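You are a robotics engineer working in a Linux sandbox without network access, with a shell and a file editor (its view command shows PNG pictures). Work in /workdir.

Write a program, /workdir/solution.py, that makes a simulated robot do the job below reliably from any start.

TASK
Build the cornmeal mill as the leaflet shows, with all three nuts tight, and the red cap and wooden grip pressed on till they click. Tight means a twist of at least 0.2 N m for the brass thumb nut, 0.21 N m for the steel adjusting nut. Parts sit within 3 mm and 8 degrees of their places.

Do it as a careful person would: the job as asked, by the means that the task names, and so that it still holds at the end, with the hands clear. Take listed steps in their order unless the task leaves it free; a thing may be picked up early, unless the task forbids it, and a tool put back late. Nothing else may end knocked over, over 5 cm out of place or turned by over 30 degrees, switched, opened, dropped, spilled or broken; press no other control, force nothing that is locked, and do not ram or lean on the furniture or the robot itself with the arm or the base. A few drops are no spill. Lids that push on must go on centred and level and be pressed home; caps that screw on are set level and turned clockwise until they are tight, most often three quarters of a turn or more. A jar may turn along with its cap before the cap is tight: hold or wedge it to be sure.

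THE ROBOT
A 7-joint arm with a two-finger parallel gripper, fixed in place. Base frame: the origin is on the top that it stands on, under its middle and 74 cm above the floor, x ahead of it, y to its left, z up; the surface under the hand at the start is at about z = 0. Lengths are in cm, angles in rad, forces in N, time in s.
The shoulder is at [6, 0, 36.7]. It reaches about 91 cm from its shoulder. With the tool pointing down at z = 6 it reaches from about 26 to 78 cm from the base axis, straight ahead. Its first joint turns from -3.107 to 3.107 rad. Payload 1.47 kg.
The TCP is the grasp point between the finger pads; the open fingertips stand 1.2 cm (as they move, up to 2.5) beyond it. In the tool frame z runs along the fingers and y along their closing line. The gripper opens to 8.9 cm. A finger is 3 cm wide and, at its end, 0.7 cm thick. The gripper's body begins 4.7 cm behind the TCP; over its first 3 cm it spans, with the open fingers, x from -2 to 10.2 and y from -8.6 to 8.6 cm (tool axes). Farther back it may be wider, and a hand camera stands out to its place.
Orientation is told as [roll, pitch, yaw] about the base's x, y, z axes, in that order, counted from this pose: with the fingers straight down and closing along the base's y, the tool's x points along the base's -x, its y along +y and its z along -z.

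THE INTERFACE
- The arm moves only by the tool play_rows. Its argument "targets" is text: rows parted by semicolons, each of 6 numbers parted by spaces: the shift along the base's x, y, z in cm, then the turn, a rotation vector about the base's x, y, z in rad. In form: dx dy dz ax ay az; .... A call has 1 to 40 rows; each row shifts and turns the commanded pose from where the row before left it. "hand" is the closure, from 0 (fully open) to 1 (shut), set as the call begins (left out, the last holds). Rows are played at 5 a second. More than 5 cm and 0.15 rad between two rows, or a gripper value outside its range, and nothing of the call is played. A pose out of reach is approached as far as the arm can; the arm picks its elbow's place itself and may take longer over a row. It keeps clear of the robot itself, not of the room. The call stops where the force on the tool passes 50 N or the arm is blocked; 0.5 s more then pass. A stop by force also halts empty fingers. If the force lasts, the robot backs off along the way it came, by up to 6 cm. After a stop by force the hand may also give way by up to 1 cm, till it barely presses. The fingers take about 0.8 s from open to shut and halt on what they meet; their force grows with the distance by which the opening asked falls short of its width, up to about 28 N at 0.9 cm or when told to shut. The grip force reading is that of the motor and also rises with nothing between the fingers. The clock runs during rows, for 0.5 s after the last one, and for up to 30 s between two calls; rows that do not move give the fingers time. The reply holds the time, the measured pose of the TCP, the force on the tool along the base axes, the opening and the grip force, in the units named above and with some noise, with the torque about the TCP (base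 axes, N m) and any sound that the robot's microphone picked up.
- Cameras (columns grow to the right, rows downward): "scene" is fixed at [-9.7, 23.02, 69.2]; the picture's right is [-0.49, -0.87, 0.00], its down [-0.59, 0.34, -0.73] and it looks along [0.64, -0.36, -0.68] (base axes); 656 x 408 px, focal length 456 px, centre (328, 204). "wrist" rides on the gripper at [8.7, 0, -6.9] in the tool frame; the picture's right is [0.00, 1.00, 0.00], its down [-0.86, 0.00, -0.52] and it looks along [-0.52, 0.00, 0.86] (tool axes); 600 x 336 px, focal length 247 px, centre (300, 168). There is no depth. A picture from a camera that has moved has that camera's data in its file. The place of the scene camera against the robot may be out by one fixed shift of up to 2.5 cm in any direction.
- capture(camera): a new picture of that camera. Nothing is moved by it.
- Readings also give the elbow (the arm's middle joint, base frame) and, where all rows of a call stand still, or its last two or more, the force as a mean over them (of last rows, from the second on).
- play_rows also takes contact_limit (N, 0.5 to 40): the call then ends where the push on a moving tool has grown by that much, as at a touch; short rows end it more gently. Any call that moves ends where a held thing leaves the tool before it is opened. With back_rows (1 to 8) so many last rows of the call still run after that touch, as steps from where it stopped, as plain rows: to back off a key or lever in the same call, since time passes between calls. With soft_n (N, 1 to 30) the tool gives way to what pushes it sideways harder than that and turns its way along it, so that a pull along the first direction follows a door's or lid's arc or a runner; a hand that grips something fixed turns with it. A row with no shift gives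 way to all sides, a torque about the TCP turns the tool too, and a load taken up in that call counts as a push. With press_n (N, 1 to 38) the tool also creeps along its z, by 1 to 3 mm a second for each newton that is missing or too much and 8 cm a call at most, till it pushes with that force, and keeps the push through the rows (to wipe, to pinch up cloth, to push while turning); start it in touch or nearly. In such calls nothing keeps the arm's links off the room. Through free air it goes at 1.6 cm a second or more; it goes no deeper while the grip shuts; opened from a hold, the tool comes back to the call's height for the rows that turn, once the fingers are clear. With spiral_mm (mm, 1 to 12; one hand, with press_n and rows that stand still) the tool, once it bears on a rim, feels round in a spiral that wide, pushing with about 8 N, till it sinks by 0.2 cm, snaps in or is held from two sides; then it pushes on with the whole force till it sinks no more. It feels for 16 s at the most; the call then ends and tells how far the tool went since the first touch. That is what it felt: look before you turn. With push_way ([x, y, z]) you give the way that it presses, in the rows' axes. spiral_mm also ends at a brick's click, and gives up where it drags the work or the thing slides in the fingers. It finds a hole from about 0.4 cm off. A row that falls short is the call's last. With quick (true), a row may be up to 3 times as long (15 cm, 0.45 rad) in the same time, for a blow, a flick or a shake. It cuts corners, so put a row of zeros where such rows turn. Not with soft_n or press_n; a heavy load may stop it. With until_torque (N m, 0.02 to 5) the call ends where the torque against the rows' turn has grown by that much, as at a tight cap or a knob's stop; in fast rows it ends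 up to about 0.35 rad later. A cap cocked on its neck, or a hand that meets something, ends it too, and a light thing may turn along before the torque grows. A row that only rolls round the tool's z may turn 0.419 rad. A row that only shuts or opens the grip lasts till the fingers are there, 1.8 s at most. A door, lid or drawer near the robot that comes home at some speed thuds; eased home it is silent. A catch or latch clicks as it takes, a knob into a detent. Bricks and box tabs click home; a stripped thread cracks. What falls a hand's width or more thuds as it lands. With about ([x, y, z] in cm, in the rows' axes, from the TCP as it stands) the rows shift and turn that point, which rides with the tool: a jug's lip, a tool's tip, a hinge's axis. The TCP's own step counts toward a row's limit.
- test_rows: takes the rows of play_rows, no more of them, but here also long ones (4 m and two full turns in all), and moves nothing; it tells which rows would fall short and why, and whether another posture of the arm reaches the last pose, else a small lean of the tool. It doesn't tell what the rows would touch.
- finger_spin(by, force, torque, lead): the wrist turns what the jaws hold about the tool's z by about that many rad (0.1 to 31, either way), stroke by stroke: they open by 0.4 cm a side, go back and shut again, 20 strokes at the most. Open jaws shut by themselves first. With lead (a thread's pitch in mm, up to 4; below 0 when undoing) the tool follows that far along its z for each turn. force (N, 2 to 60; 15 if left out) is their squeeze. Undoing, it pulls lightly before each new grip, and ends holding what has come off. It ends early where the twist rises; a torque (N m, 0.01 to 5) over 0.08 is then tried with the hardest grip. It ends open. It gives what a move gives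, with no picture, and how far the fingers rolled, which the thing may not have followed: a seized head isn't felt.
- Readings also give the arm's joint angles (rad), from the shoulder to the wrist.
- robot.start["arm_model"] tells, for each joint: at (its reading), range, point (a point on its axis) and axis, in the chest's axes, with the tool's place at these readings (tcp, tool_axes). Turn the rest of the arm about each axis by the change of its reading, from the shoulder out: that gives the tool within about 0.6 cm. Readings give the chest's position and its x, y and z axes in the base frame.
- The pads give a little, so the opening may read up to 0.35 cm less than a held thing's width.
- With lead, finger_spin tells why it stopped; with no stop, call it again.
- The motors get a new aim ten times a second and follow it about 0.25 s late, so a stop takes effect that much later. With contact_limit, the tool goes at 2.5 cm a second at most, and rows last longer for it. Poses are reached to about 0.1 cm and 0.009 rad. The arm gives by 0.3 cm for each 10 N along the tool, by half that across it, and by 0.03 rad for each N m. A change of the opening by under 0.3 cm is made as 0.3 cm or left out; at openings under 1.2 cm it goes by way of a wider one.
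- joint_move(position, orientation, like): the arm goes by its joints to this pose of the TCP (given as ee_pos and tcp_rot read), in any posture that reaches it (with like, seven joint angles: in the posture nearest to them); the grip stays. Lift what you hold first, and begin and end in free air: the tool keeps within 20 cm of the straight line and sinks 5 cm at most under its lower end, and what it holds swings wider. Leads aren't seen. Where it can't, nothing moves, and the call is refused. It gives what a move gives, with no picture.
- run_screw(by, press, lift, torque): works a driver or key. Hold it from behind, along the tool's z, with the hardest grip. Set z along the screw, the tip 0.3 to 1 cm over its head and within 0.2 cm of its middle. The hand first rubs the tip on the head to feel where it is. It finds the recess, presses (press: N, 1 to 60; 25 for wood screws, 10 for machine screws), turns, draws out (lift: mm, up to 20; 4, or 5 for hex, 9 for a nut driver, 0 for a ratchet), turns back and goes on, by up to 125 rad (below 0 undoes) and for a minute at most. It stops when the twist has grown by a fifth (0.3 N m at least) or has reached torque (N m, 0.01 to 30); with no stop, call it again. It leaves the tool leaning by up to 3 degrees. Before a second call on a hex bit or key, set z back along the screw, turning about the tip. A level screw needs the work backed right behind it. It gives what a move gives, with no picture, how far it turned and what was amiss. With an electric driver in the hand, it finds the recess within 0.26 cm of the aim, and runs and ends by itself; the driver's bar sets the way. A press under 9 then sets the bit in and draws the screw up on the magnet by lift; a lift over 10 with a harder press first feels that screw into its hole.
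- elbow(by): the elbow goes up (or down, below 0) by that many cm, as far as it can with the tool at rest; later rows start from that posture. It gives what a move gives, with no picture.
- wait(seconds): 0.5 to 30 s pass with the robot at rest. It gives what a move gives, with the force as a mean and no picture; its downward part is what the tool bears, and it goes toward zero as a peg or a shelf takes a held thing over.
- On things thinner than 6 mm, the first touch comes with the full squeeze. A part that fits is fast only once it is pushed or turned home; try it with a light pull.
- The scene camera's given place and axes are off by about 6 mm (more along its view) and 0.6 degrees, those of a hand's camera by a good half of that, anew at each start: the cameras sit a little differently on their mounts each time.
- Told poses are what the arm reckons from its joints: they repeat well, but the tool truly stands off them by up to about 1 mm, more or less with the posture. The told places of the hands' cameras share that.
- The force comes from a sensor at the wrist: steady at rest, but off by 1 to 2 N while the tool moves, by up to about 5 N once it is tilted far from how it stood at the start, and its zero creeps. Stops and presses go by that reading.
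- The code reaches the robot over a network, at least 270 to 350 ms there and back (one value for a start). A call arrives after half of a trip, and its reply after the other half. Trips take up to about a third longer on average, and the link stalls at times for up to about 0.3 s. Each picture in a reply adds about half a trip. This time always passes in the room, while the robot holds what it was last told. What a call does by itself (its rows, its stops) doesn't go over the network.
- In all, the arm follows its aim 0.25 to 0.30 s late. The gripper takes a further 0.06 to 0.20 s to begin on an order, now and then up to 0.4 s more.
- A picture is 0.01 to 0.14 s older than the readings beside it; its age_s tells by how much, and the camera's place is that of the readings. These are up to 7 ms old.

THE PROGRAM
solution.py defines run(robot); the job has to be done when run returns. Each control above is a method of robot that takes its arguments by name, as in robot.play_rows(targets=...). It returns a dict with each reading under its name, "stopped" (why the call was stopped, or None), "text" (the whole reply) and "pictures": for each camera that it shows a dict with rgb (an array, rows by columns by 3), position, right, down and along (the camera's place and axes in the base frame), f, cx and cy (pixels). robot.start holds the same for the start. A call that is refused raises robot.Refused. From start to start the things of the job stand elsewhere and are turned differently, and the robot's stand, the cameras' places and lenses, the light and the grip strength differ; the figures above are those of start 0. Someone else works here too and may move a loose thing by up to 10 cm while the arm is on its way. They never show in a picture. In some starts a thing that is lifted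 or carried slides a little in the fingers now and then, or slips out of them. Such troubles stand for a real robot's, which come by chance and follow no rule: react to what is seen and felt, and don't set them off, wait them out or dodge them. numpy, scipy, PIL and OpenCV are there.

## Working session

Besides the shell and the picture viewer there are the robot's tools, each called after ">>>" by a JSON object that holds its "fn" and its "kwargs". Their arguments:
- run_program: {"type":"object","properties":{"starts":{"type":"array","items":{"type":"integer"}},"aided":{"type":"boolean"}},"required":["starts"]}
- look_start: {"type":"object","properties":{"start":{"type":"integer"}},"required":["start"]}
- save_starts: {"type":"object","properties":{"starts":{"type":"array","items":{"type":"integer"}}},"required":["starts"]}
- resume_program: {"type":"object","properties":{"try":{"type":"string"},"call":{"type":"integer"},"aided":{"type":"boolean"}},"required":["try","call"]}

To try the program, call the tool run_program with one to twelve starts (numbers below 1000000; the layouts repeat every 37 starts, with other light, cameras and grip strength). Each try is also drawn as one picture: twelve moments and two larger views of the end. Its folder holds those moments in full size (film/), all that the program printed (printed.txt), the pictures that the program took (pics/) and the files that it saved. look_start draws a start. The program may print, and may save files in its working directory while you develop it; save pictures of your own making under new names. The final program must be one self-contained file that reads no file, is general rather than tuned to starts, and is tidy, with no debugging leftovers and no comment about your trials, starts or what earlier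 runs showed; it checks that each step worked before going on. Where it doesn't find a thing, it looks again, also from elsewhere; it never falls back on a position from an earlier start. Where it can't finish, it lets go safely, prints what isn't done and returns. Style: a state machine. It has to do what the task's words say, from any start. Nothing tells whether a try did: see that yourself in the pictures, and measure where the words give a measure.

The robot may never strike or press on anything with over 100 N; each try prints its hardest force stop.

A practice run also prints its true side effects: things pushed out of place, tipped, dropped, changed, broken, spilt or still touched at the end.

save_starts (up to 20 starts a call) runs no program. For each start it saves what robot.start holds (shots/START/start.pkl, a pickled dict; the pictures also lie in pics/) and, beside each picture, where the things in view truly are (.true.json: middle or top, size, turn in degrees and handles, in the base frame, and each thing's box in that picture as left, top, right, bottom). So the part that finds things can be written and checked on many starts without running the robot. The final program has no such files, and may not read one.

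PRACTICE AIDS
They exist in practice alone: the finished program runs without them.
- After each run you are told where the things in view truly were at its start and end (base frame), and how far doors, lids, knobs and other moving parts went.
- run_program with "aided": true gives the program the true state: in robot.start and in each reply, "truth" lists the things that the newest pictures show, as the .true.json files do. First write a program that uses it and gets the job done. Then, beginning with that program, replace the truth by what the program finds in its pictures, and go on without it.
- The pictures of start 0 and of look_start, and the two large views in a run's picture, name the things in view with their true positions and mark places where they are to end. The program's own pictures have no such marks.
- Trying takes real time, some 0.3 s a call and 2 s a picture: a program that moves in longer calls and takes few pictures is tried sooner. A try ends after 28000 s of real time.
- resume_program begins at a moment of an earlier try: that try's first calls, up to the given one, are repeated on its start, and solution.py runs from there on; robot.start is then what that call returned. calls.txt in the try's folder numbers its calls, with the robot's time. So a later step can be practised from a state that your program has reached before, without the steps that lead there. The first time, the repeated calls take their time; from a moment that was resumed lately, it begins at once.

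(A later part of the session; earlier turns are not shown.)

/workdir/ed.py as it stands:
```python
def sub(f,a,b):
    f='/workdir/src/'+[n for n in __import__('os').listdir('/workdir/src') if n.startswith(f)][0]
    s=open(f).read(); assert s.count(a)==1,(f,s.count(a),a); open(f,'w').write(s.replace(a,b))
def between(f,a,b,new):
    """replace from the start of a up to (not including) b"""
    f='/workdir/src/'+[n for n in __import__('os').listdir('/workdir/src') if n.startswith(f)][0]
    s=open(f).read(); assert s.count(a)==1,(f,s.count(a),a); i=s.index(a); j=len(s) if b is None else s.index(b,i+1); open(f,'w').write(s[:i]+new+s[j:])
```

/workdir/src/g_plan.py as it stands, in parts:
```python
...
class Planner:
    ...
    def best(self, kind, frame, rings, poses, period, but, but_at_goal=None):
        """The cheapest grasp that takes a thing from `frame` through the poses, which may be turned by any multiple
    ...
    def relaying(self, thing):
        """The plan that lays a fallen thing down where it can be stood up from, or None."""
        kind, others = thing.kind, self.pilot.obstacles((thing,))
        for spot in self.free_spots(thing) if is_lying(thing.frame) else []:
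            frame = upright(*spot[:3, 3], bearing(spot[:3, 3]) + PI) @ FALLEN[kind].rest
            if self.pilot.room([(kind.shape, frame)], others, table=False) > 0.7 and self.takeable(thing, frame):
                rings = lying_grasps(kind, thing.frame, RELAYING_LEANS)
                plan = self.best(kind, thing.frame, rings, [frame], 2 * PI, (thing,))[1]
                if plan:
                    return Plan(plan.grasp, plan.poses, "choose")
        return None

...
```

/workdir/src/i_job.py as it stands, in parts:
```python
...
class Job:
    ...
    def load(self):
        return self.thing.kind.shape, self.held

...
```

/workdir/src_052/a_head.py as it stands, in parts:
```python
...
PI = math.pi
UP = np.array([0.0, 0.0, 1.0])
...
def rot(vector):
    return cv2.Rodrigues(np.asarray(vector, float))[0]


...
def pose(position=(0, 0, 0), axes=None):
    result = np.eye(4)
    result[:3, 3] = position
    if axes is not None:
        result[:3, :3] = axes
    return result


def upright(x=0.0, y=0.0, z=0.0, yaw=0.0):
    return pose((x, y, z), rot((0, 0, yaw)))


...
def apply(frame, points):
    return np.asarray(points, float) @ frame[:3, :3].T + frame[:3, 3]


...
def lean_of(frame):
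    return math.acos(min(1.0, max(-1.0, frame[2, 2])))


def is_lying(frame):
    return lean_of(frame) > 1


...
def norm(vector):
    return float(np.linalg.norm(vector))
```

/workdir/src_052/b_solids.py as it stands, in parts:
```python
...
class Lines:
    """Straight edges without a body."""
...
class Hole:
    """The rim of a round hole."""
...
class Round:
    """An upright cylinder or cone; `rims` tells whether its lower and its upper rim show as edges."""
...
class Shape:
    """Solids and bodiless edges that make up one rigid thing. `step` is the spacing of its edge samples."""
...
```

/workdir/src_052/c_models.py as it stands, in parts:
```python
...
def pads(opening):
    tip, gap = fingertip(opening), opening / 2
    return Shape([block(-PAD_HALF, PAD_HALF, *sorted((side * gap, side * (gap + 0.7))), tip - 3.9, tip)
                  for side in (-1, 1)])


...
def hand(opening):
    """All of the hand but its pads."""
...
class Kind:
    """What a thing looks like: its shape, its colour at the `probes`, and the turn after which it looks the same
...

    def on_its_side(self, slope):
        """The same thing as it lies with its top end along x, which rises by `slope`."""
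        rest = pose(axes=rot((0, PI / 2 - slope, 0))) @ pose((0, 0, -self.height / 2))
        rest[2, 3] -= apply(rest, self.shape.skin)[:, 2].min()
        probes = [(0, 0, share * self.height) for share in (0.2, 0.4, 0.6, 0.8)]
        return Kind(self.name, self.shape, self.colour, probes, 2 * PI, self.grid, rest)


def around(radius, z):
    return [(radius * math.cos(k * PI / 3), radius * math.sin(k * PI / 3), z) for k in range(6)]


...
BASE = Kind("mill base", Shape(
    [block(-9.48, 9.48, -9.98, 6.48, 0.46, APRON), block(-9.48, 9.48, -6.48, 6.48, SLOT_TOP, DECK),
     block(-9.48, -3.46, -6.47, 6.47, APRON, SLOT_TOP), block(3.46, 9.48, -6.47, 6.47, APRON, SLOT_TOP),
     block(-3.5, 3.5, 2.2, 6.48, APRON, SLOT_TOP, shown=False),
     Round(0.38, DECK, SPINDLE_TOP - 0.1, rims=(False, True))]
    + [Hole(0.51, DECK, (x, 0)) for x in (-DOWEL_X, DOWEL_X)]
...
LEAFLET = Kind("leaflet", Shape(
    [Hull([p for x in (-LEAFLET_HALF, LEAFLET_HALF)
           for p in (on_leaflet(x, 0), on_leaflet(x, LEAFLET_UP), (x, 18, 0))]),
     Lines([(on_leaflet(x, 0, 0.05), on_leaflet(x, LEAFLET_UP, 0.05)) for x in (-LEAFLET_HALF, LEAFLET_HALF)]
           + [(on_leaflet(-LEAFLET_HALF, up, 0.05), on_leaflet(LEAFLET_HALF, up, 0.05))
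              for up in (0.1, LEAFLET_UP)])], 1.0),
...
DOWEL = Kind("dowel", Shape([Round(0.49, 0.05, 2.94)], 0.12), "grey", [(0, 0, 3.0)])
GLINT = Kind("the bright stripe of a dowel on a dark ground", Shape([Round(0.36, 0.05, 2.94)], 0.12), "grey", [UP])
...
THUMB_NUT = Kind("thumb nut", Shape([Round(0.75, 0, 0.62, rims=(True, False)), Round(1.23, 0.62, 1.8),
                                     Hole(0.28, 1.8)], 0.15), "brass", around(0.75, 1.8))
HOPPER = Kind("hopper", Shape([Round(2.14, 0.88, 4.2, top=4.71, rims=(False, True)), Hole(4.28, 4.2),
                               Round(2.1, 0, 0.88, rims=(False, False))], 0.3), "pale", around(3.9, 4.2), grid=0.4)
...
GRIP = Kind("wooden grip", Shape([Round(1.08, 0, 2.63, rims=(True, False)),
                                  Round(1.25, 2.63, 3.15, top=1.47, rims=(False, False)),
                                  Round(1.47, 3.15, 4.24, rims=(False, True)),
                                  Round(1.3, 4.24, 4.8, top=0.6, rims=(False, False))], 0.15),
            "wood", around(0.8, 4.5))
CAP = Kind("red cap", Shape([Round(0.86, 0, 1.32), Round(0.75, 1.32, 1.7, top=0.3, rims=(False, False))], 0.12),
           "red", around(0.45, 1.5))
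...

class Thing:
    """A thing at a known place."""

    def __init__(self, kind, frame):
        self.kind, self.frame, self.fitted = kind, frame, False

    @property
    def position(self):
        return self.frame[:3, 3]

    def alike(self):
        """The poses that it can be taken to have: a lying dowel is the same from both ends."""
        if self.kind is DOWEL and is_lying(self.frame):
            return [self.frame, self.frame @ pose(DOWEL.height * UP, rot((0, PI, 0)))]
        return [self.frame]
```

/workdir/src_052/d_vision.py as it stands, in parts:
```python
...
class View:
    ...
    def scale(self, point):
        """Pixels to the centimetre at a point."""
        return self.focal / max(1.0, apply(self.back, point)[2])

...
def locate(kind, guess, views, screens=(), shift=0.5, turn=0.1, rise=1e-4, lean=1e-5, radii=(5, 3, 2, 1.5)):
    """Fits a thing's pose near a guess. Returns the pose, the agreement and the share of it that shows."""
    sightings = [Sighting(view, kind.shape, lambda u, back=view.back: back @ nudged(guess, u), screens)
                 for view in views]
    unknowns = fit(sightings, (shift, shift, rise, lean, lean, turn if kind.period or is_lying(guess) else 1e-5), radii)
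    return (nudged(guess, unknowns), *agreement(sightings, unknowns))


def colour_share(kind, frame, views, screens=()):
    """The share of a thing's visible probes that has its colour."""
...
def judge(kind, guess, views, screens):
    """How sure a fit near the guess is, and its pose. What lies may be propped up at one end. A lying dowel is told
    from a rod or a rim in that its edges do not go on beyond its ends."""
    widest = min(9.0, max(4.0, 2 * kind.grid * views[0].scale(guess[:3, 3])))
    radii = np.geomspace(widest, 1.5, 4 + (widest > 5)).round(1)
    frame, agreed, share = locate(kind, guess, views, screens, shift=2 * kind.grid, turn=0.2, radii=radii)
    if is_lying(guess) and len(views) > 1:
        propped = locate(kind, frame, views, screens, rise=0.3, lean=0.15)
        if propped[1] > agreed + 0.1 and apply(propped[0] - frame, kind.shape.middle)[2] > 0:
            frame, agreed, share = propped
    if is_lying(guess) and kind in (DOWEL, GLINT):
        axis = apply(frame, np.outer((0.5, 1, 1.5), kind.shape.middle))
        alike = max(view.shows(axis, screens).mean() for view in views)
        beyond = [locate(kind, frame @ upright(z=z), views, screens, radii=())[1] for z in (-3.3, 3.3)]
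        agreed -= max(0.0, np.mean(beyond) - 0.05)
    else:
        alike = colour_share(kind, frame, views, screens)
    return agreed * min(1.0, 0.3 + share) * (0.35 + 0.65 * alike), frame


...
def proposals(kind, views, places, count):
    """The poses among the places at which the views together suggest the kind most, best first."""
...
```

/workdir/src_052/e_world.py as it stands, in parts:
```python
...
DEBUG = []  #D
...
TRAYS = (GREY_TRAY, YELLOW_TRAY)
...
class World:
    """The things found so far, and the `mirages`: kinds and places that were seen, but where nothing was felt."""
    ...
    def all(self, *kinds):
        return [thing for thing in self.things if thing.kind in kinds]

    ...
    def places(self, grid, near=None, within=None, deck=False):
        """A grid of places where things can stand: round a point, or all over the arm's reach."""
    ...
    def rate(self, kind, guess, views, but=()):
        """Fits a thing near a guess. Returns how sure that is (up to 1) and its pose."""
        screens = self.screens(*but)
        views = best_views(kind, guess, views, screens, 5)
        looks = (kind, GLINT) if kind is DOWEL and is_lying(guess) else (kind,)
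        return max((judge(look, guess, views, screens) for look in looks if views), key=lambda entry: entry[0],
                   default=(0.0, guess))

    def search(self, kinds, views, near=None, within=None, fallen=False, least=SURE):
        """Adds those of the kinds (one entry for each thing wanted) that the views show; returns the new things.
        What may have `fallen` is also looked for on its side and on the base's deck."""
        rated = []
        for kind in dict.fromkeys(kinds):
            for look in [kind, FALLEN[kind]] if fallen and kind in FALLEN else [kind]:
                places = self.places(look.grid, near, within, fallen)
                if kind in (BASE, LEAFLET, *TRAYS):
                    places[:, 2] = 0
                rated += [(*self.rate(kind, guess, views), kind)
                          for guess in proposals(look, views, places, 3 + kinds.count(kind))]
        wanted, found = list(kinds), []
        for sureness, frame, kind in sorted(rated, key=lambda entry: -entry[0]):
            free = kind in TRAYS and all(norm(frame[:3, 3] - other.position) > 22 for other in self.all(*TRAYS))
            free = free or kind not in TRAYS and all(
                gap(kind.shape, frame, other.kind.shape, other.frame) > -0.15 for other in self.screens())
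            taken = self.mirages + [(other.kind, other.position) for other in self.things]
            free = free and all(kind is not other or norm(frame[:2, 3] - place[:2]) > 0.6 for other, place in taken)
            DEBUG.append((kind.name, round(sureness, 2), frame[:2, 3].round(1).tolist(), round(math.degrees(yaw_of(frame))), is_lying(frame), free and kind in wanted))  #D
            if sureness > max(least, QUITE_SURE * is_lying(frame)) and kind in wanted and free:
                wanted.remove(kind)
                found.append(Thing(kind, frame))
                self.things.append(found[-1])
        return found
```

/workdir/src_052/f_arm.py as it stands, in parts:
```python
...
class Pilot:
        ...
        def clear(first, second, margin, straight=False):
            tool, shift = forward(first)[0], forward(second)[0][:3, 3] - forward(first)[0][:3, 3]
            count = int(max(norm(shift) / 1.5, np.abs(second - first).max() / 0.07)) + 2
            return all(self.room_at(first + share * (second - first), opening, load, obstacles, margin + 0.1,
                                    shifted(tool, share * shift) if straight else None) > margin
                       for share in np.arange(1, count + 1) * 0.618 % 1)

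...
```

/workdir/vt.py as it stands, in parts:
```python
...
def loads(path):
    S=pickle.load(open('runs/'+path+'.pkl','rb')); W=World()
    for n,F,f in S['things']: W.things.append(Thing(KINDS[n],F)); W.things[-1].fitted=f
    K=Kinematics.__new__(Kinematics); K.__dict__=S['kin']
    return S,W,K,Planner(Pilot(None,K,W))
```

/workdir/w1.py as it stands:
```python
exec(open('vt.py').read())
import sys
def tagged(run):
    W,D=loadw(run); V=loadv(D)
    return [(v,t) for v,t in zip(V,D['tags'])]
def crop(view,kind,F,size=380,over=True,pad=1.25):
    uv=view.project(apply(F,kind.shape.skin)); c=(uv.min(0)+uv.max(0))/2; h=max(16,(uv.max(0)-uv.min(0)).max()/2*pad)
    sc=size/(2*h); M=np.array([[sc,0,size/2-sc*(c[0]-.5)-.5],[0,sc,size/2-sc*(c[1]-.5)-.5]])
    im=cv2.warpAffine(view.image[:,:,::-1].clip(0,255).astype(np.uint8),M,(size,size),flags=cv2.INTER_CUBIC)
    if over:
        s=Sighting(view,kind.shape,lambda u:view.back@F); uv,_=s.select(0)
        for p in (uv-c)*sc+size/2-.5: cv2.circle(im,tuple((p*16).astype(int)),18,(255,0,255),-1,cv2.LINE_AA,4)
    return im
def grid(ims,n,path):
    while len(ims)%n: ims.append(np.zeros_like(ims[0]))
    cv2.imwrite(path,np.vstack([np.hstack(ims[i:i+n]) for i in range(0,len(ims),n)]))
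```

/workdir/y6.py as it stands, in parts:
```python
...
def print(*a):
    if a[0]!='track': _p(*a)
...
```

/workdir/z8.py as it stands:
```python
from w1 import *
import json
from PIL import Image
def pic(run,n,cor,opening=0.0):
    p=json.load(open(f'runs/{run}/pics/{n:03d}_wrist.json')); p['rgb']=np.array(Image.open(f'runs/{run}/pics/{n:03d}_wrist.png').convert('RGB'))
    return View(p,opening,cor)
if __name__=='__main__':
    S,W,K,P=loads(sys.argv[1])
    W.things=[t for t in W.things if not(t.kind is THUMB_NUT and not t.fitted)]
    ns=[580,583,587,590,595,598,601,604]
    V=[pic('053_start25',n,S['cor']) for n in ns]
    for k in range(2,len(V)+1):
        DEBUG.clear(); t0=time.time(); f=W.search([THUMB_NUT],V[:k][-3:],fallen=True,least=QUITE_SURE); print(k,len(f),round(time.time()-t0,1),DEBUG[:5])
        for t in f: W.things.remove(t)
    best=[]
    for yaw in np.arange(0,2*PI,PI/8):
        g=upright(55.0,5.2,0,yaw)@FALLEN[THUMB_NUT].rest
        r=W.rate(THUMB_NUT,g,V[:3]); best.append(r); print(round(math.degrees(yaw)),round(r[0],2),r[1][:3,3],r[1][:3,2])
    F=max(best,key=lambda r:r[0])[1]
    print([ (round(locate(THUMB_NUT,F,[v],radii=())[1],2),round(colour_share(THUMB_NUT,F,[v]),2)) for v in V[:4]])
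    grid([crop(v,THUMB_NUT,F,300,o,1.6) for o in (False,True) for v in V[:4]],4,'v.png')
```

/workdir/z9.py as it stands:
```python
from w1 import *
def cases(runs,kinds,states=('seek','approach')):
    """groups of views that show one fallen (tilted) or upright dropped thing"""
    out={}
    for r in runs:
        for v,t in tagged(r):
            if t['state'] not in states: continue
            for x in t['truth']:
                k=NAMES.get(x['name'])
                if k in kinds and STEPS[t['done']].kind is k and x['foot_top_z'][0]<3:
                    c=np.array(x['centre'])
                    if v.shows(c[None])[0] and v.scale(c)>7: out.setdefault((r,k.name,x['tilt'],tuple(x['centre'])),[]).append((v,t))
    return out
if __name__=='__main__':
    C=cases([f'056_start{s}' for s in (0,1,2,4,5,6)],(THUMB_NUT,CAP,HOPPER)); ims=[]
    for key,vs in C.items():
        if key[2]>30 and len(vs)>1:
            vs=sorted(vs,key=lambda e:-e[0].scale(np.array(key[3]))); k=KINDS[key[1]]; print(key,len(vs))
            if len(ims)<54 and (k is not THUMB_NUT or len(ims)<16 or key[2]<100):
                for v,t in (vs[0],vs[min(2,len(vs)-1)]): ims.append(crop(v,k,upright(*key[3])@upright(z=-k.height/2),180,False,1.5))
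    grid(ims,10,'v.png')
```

View /workdir/v.png

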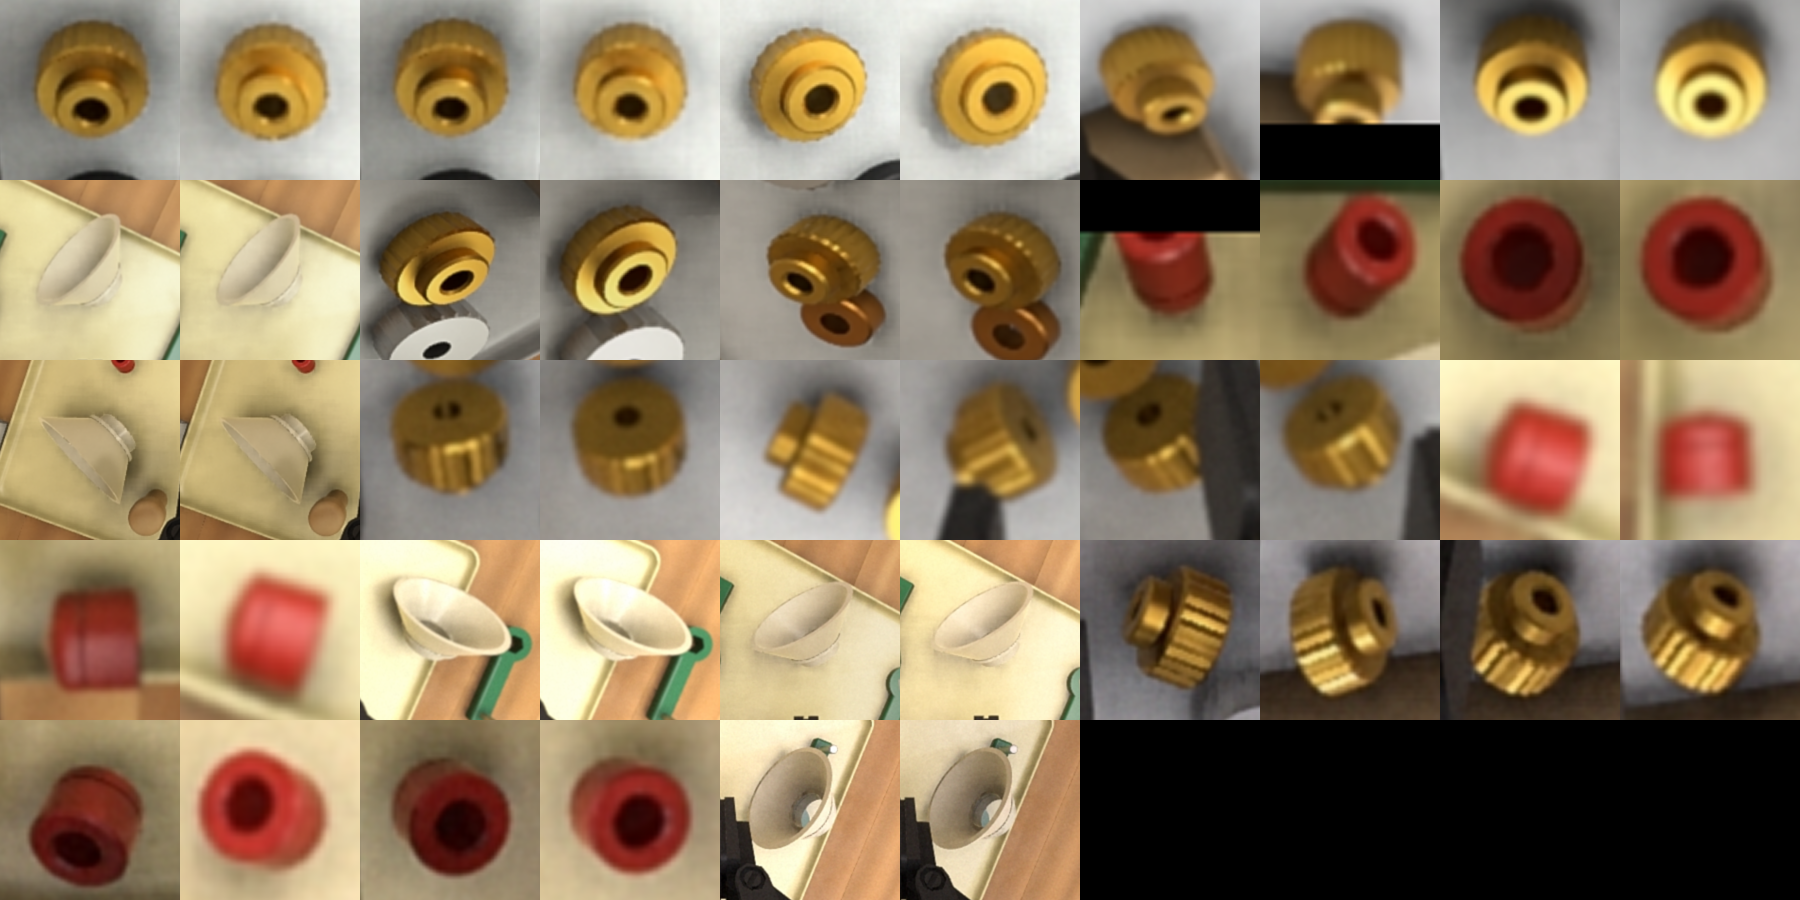

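```bash
cd /workdir && cat > e1.py <<'E'
exec(open('ed.py').read())
sub('a_','    return lean_of(frame) > 1\n','    return lean_of(frame) > 0.8\n\n\ndef is_upturned(frame):\n    return lean_of(frame) > 2.5\n')
between('c_','    def on_its_side(self, slope):','def around(','''    def fallen(self, slope=0.0):
        """The same thing as it lies with its top end along x, which rises by `slope`."""
        rest = pose(axes=rot((0, PI / 2 - slope, 0))) @ pose((0, 0, -self.height / 2))
        rest[2, 3] -= apply(rest, self.shape.skin)[:, 2].min()
        if is_upturned(rest):
            return Kind(self.name, self.shape, self.colour, around(0.65, 0), 0.0, self.grid, rest)
        probes = [(0, 0, share * self.height) for share in (0.2, 0.4, 0.6, 0.8)]
        return Kind(self.name, self.shape, self.colour, probes, 2 * PI, self.grid, rest)


''')
sub('c_','''Hole(0.28, 1.8)], 0.15), "brass", around(0.75, 1.8))
''','''Hole(0.28, 1.8), Hole(0.3, 0)], 0.15), "brass", around(0.75, 1.8))
KNURLED = Kind("a thumb nut with the ribs that glint when it lies", Shape(THUMB_NUT.shape.pieces + [Lines(
    [[(1.23 * math.cos(k * PI / 6), 1.23 * math.sin(k * PI / 6), z) for z in (0.7, 1.7)] for k in range(12)])], 0.15),
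    "brass", [UP])
''')
between('c_','CAP = Kind("red cap"','class Thing:','''CAP = Kind("red cap", Shape([Round(0.86, 0, 1.32), Round(0.75, 1.32, 1.7, top=0.3, rims=(False, False)),
                             Hole(0.42, 0)], 0.12), "red", around(0.45, 1.5))
FALLEN = {DOWEL: [DOWEL.fallen()], THUMB_NUT: [KNURLED.fallen(), THUMB_NUT.fallen(-PI / 2)],
          HOPPER: [HOPPER.fallen(0.57)], GRIP: [GRIP.fallen(0.12)], CAP: [CAP.fallen(), CAP.fallen(-PI / 2)]}


''')
sub('e_','''        looks = (kind, GLINT) if kind is DOWEL and is_lying(guess) else (kind,)
''','''        on_its_side = is_lying(guess) and not is_upturned(guess)
        looks = {DOWEL: (DOWEL, GLINT), THUMB_NUT: (KNURLED,)}.get(kind if on_its_side else None, (kind,))
''')
sub('e_','for look in [kind, FALLEN[kind]] if fallen and kind in FALLEN else [kind]:','for look in [kind] + FALLEN.get(kind, []) * fallen:')
sub('g_','@ FALLEN[kind].rest','@ FALLEN[kind][0].rest')
sub('d_','''    else:
        alike = colour_share(kind, frame, views, screens)''','''    else:
        alike = colour_share(kind, frame, views, screens)''')
E
python3 e1.py; cat > z10.py <<'E'
from z9 import *
from z8 import pic
C=cases([f'056_start{s}' for s in (0,1,2,4,5,6)],(THUMB_NUT,CAP,HOPPER))
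only=sys.argv[1:] 
def world(t,c):
    W=World()
    for n,F,f in t['things']:
        if KINDS[n] in (BASE,LEAFLET,*TRAYS) or norm(apply(F,KINDS[n].shape.middle)-c)>2 and KINDS[n] is not k: W.things.append(Thing(KINDS[n],F))
    return W
ims=[]
def test(name,k,c,V,W):
    DEBUG.clear(); t0=time.time(); rated=[]
    for look in [k]+FALLEN[k]:
        r=[W.rate(k,g,V) for g in proposals(look,V,W.places(look.grid,c,3,True),4)]
        rated.append(max(r,key=lambda e:e[0],default=(0,np.eye(4))))
    s,F=max(rated,key=lambda e:e[0])
    print(name,'px',[round(v.scale(c)) for v in V],[round(e[0],2) for e in rated],'lean',round(math.degrees(lean_of(F))),'err',(apply(F,k.shape.middle)-c).round(2),round(time.time()-t0,1))
    ims.extend(crop(v,k,F,180,True,1.5) for v in V[:2])
for key,vs in C.items():
    k=KINDS[key[1]]; c=np.array(key[3])
    if len(vs)<2 or only and key[1].split()[-1] not in only or key[2]<30 and len(vs)<3: continue
    vs=sorted(vs,key=lambda e:-e[0].scale(c)); V=[]
    for v,t in vs:
        if len(V)<3 and v.scale(c)<17 and all(norm(v.camera[:3,3]-u.camera[:3,3])>6 for u in V): V.append(v)
    if len(V)>1: test((key[0][4:],key[1],key[2]),k,c,V,world(vs[0][1],c))
if not only or 'nut' in only:
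    S,W,K,P=loads('054_start25/st_479'); k=THUMB_NUT; W.things=[t for t in W.things if not(t.kind is THUMB_NUT and not t.fitted)]
    test('25',k,np.array([55,5.2,1.25]),[pic('053_start25',n,S['cor']) for n in (580,583,587)],W)
grid(ims[:60],10,'v.png')
E
OMP_NUM_THREADS=1 python3 z10.py
```

```text
('start0', 'thumb nut', 0) px [14, 11, 9] [0.72, 0.26, 0.51] lean 0 err [-0.16 -0.03  0.  ] 0.9
('start0', 'thumb nut', 180) px [15, 14, 10] [0.59, 0.39, 0.77] lean 180 err [-0.12 -0.04  0.  ] 1.1
('start0', 'thumb nut', 0) px [14, 10, 9] [0.83, 0.42, 0.58] lean 0 err [-0.13 -0.08  0.  ] 0.9
('start0', 'red cap', 0) px [13, 11] [0.91, 0.41, 0.64] lean 0 err [-0.12  0.1  -0.05] 0.5
('start0', 'hopper', 0) px [14, 11] [0.6, 0.27] lean 0 err [-0.18  0.   -0.  ] 0.7
('start1', 'thumb nut', 0) px [16, 14, 10] [0.75, 0.35, 0.48] lean 0 err [ 0.03  0.02 -0.  ] 0.8
('start1', 'thumb nut', 180) px [14, 12, 12] [0.52, 0.28, 0.75] lean 180 err [-0.01 -0.03 -0.  ] 0.9
('start1', 'thumb nut', 180) px [17, 14, 11] [0.72, 0.32, 0.85] lean 180 err [0.   0.03 0.  ] 0.7
('start1', 'red cap', 0) px [14, 11] [0.9, 0.49, 0.65] lean 0 err [ 0.01 -0.01 -0.05] 0.5
('start1', 'hopper', 57) px [12, 8, 8] [0.2, 0.61] lean 57 err [0.02 0.02 0.09] 0.9
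('start2', 'thumb nut', 0) px [15, 15, 10] [0.85, 0.4, 0.54] lean 0 err [-0.03  0.01  0.  ] 1.0
('start2', 'thumb nut', 180) px [17, 17, 15] [0.41, 0.35, 0.72] lean 180 err [0.01 0.03 0.  ] 1.0
('start2', 'thumb nut', 0) px [14, 14] [0.85, 0.29, 0.56] lean 0 err [-0.    0.05  0.  ] 0.7
('start2', 'thumb nut', 180) px [14, 14] [0.43, 0.29, 0.67] lean 180 err [-0.05  0.01  0.  ] 0.6
('start2', 'hopper', 57) px [11, 8, 8] [0.17, 0.54] lean 57 err [ 0.03 -0.04  0.09] 0.9
('start4', 'thumb nut', 0) px [17, 14, 11] [0.84, 0.34, 0.56] lean 0 err [ 0.01 -0.07 -0.  ] 1.0
('start4', 'thumb nut', 90) px [15, 11, 10] [0.44, 0.56, 0.3] lean 90 err [-0.08 -0.04 -0.07] 0.9
('start4', 'thumb nut', 0) px [15, 15] [0.86, 0.33, 0.56] lean 0 err [-0.   -0.09 -0.  ] 0.8
('start4', 'thumb nut', 90) px [15, 14] [0.83, 0.54, 0.29] lean 0 err [ 3.39 -0.19 -0.4 ] 0.8
('start4', 'red cap', 90) px [15, 11] [0.68, 0.41, 0.45] lean 0 err [-0.14 -0.14 -0.05] 0.5
('start4', 'hopper', 57) px [11, 8, 8] [0.18, 0.67] lean 57 err [-0.12  0.03  0.09] 0.9
('start5', 'thumb nut', 0) px [14, 14, 10] [0.8, 0.38, 0.47] lean 0 err [ 0.02 -0.07  0.  ] 0.8
('start5', 'thumb nut', 180) px [17, 11, 9] [0.77, 0.28, 0.8] lean 180 err [0.01 0.01 0.  ] 0.9
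('start5', 'red cap', 0) px [14, 11] [0.9, 0.55, 0.66] lean 0 err [-0.01 -0.05 -0.05] 0.5
('start5', 'hopper', 57) px [12, 8, 8] [0.16, 0.53] lean 57 err [0.03 0.   0.09] 0.9
('start6', 'thumb nut', 0) px [14, 10, 10] [0.86, 0.38, 0.5] lean 0 err [-0.06  0.01  0.  ] 0.8
('start6', 'thumb nut', 90) px [14, 14, 10] [0.4, 0.42, 0.27] lean 90 err [-0.07 -0.04 -0.07] 1.0
('start6', 'thumb nut', 180) px [17, 14, 14] [0.43, 0.26, 0.71] lean 180 err [-0.01  0.01  0.  ] 0.8
('start6', 'thumb nut', 90) px [15, 14] [0.24, 0.45, 0.21] lean 90 err [ 0.01 -0.66 -0.07] 0.7
('start6', 'red cap', 161) px [14, 11] [0.6, 0.56, 0.7] lean 180 err [0.03 0.26 0.05] 0.5
('start6', 'hopper', 73) px [12, 8, 8] [0.2, 0.44] lean 57 err [-0.33 -0.64 -1.01] 1.0
25 px [11, 9, 8] [0.3, 0.39, 0.3] lean 90 err [ 0.03  0.15 -0.02] 1.1
```

View /workdir/v.png

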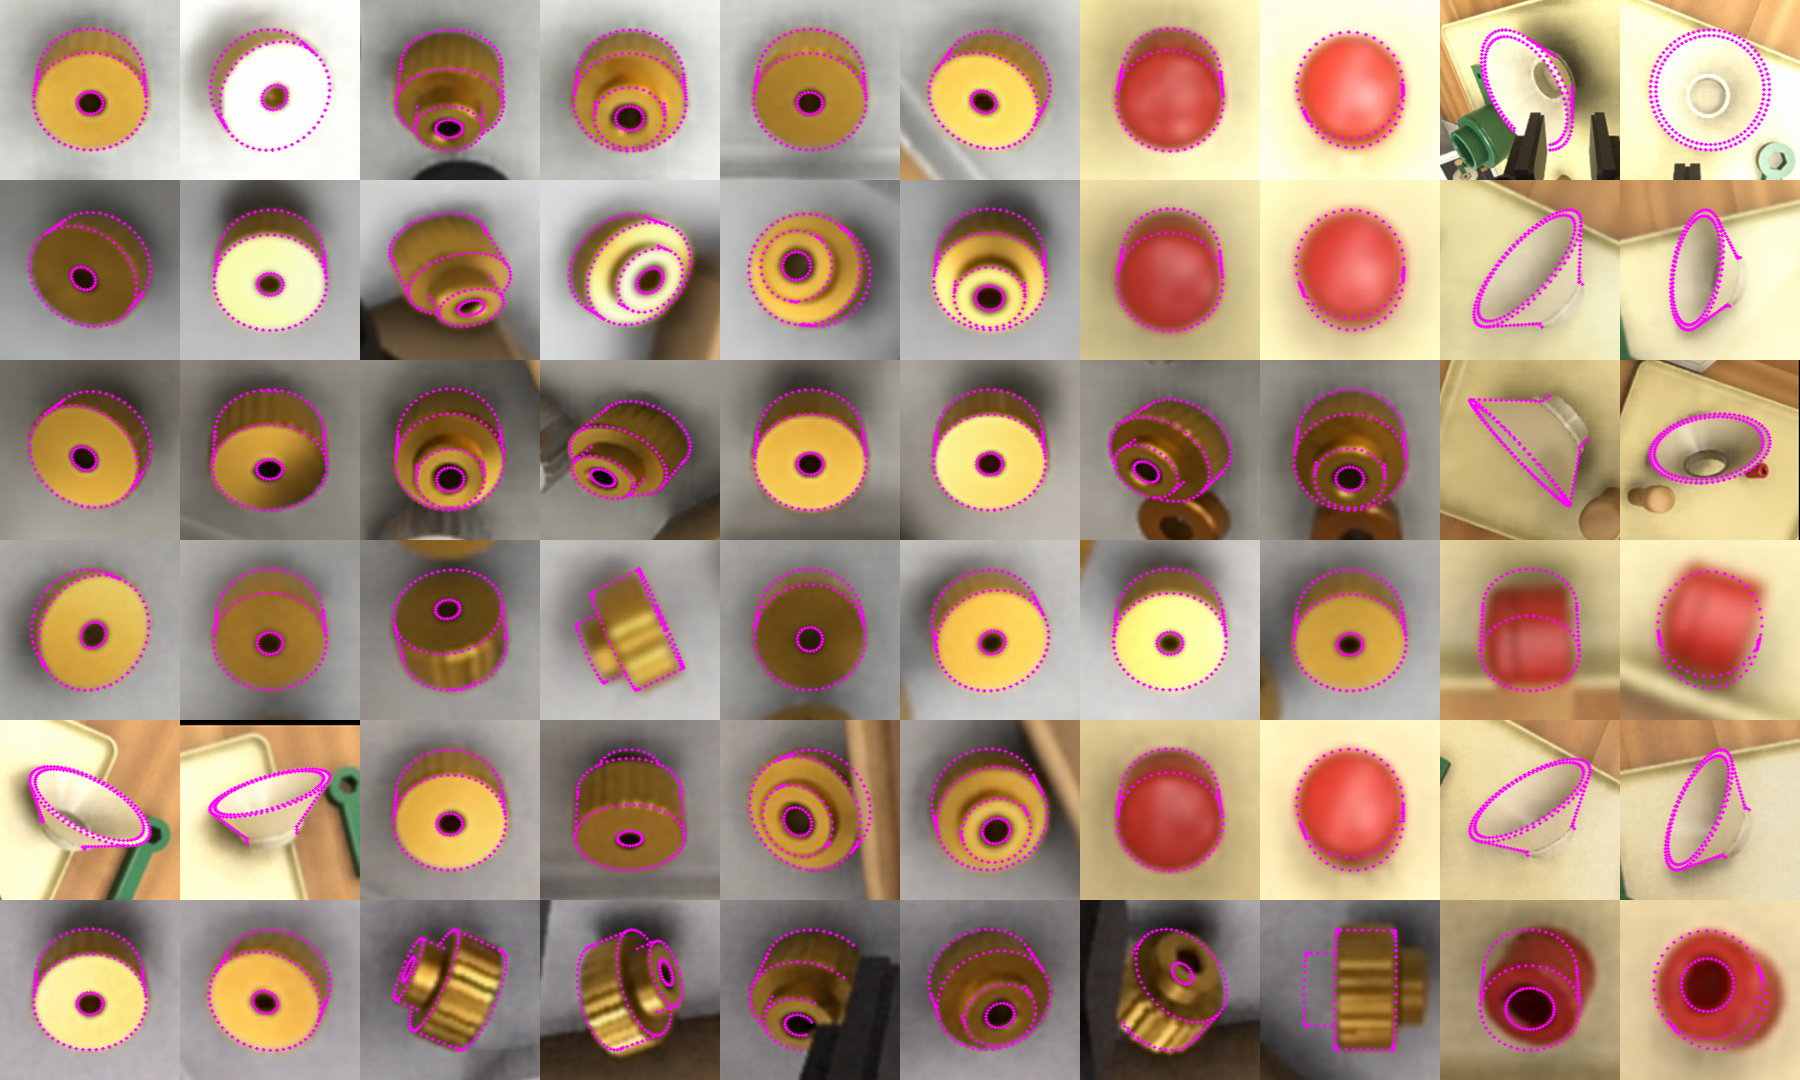

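```bash
cd /workdir && cat > z11.py <<'E'
from z9 import *
from z8 import pic
import os
if os.path.exists('v/cases.pkl'): CS=pickle.load(open('v/cases.pkl','rb'))
else:
    C=cases([f'056_start{s}' for s in (0,1,2,4,5,6)],(THUMB_NUT,CAP)); CS=[]
    for key,vs in C.items():
        c=np.array(key[3]); vs=sorted(vs,key=lambda e:-e[0].scale(c)); V=[]
        for v,t in vs:
            if len(V)<3 and v.scale(c)<17 and all(norm(v.camera[:3,3]-u.camera[:3,3])>6 for u in V): V.append(v)
        if len(V)>1 and (key[2]>30 and key[2]<170 or key[1]=='red cap' or len(CS)<6): CS.append((key,c,V))
    S,W,K,P=loads('054_start25/st_479')
    CS.append((('053_25','thumb nut',90),np.array([55,5.2,1.25]),[pic('053_start25',n,S['cor']) for n in (580,583,587)]))
    for _,_,V in CS:
        for v in V: v.screens=[]; v.cache={}
    pickle.dump(CS,open('v/cases.pkl','wb'))
for _,_,V in CS:
    for v in V: v.screens=[(pads(v.opening),v.tool),(hand(v.opening),v.tool)]
CAP2=Kind('c',Shape([Round(0.86,0,1.15,rims=(True,False)),Round(0.84,1.15,1.5,top=0.78,rims=(False,True)),Round(0.74,1.5,1.7,top=0.25,rims=(False,False)),Hole(0.42,0)],0.12),'red',around(.45,1.5))
CAP3=Kind('c',Shape([Round(0.85,0,1.45),Round(0.8,1.45,1.7,top=0.25,rims=(False,False)),Hole(0.42,0)],0.12),'red',around(.45,1.5))
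ims=[]
for key,c,V in CS:
    k=KINDS[key[1]]; out=[]; z=.4 if c[2]>(1.5 if k is THUMB_NUT and key[2]==90 else 1.0) else 0
    if k is CAP and key[2]>150 and key[0].endswith('2'): z=0
    for kk in ((THUMB_NUT,KNURLED) if k is THUMB_NUT else (CAP,CAP2,CAP3)):
        row=[]; best=(0,None)
        for slope in (None,0,-PI/2)+((-1.24,) if k is CAP else ()):
            look=kk if slope is None else kk.fallen(slope)
            if slope==-1.24: look.period=2*PI
            r=sorted(((*judge(kk,upright(*c[:2],z,yaw)@look.rest,V,[]),yaw) for yaw in (np.arange(16)*PI/8 if look.period else [0])),key=lambda e:-e[0])
            row.append(round(r[0][0],2))
            if slope==0: row.append(round(max(e[0] for e in r if e[1][:3,2]@r[0][1][:3,2]<.8),2))
            if r[0][0]>best[0]: best=r[0]
        out.append(row)
        if 30<key[2]<170: ims+= [crop(v,kk,best[1],180,True,1.5) for v in V[:2]]
    print(key[:3],*out)
grid(ims,10,'v.png')
E
OMP_NUM_THREADS=1 python3 z11.py
```

```text
('056_start0', 'thumb nut', 0) [0.72, 0.27, 0.26, 0.51] [0.43, 0.27, 0.27, 0.35]
('056_start0', 'thumb nut', 180) [0.59, 0.37, 0.31, 0.77] [0.47, 0.39, 0.32, 0.6]
('056_start0', 'thumb nut', 0) [0.83, 0.54, 0.38, 0.59] [0.63, 0.4, 0.38, 0.49]
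('056_start0', 'red cap', 0) [0.91, 0.42, 0.41, 0.65, 0.63] [0.89, 0.49, 0.48, 0.57, 0.61] [0.9, 0.47, 0.47, 0.65, 0.64]
('056_start1', 'thumb nut', 0) [0.75, 0.36, 0.33, 0.48] [0.5, 0.36, 0.33, 0.4]
('056_start1', 'thumb nut', 180) [0.55, 0.34, 0.32, 0.74] [0.35, 0.29, 0.27, 0.56]
('056_start1', 'red cap', 0) [0.9, 0.51, 0.4, 0.65, 0.66] [0.89, 0.56, 0.5, 0.58, 0.65] [0.9, 0.54, 0.46, 0.65, 0.67]
('056_start4', 'thumb nut', 90) [0.44, 0.47, 0.23, 0.31] [0.35, 0.56, 0.26, 0.24]
('056_start4', 'thumb nut', 90) [0.38, 0.54, 0.27, 0.34] [0.37, 0.54, 0.27, 0.31]
('056_start4', 'red cap', 90) [0.69, 0.41, 0.4, 0.44, 0.49] [0.71, 0.44, 0.34, 0.43, 0.49] [0.68, 0.43, 0.32, 0.46, 0.51]
('056_start5', 'red cap', 0) [0.9, 0.57, 0.38, 0.66, 0.66] [0.89, 0.62, 0.49, 0.58, 0.62] [0.9, 0.6, 0.46, 0.66, 0.66]
('056_start6', 'thumb nut', 90) [0.39, 0.51, 0.22, 0.21] [0.38, 0.42, 0.22, 0.25]
('056_start6', 'thumb nut', 90) [0.26, 0.36, 0.22, 0.22] [0.28, 0.53, 0.18, 0.2]
('056_start6', 'red cap', 161) [0.6, 0.41, 0.38, 0.7, 0.85] [0.59, 0.56, 0.47, 0.7, 0.85] [0.64, 0.56, 0.47, 0.69, 0.85]
('053_25', 'thumb nut', 90) [0.31, 0.24, 0.23, 0.23] [0.31, 0.4, 0.24, 0.26]
```

View /workdir/v.png

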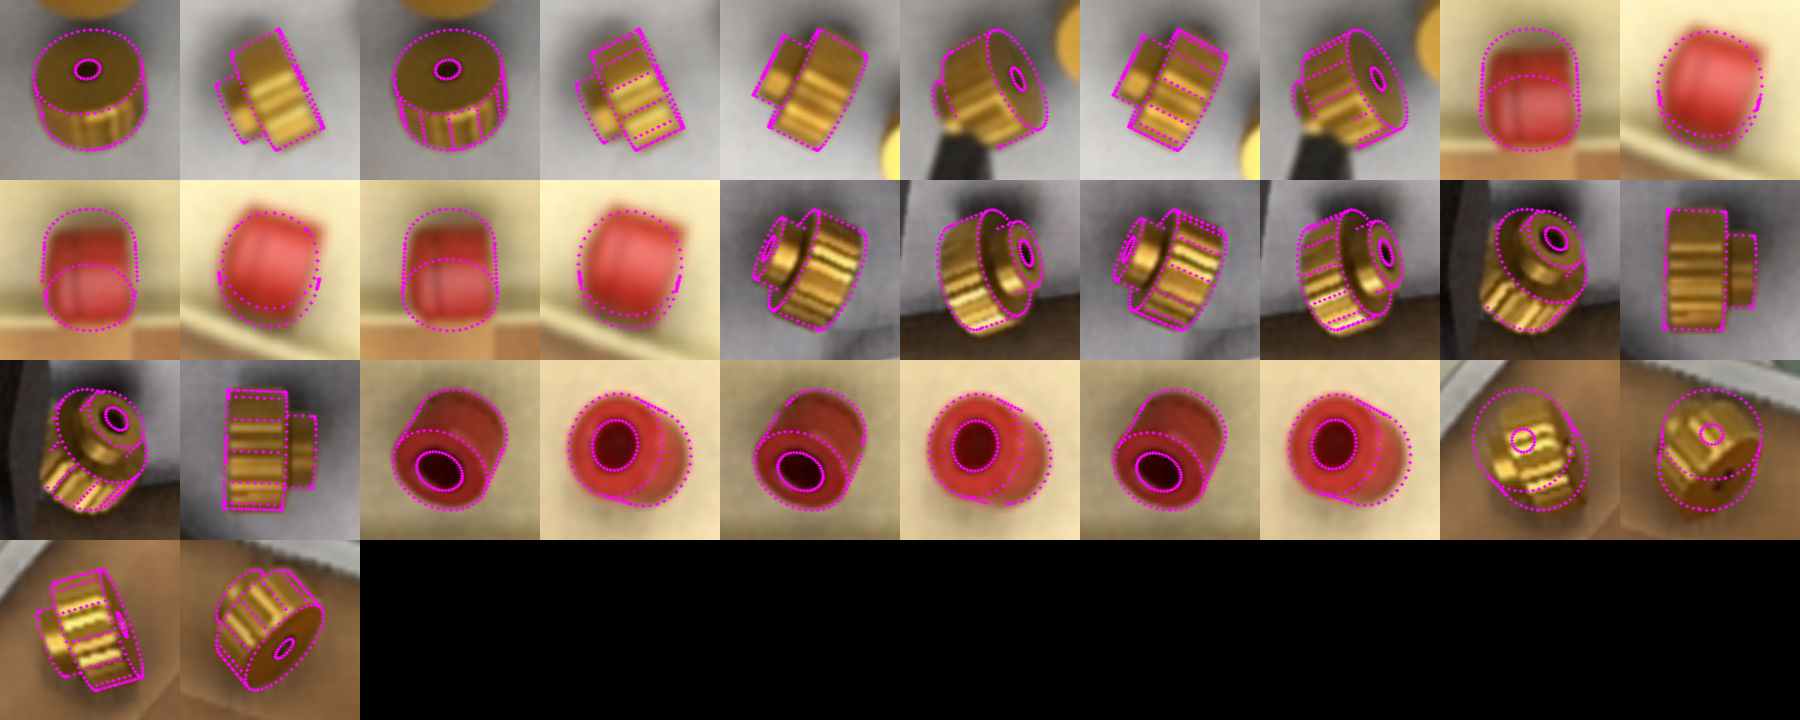

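```bash
cd /workdir && cat > z12.py <<'E'
exec(open('z11.py').read().split('ims=[]')[0]); ims=[]
for key,c,V in CS:
    if key[1]=='red cap' and key[2]==90:
        for kk in (CAP,CAP2):
            look=kk.fallen()
            r=sorted(((*judge(kk,upright(*c[:2],.4,yaw)@look.rest,V,[]),yaw) for yaw in np.arange(16)*PI/8),key=lambda e:-e[0])
            F=r[0][1]; print(c,[(round(e[0],2),round(e[2],1)) for e in r[:5]],apply(F,kk.shape.middle),[locate(kk,F,[v],radii=())[1:] for v in V],colour_share(kk,F,V))
            ims+=[crop(v,kk,F,400,True,1.5) for v in V]
grid(ims,4,'v.png')
E
OMP_NUM_THREADS=1 python3 z12.py
```

```text
[65.7 22.9  1.3] [(0.41, np.float64(0.0)), (0.4, np.float64(3.5)), (0.37, np.float64(5.9)), (0.37, np.float64(2.7)), (0.35, np.float64(3.1))] [65.393 22.832  1.26 ] [(0.2837536623141132, 1.0), (0.5236820478086133, 1.0)] 0.9615384615384616
[65.7 22.9  1.3] [(0.44, np.float64(0.0)), (0.43, np.float64(5.9)), (0.42, np.float64(0.4)), (0.34, np.float64(3.5)), (0.34, np.float64(3.1))] [65.411 22.834  1.26 ] [(0.2727453330215376, 1.0), (0.5663267377125979, 1.0)] 0.9615384615384616
```

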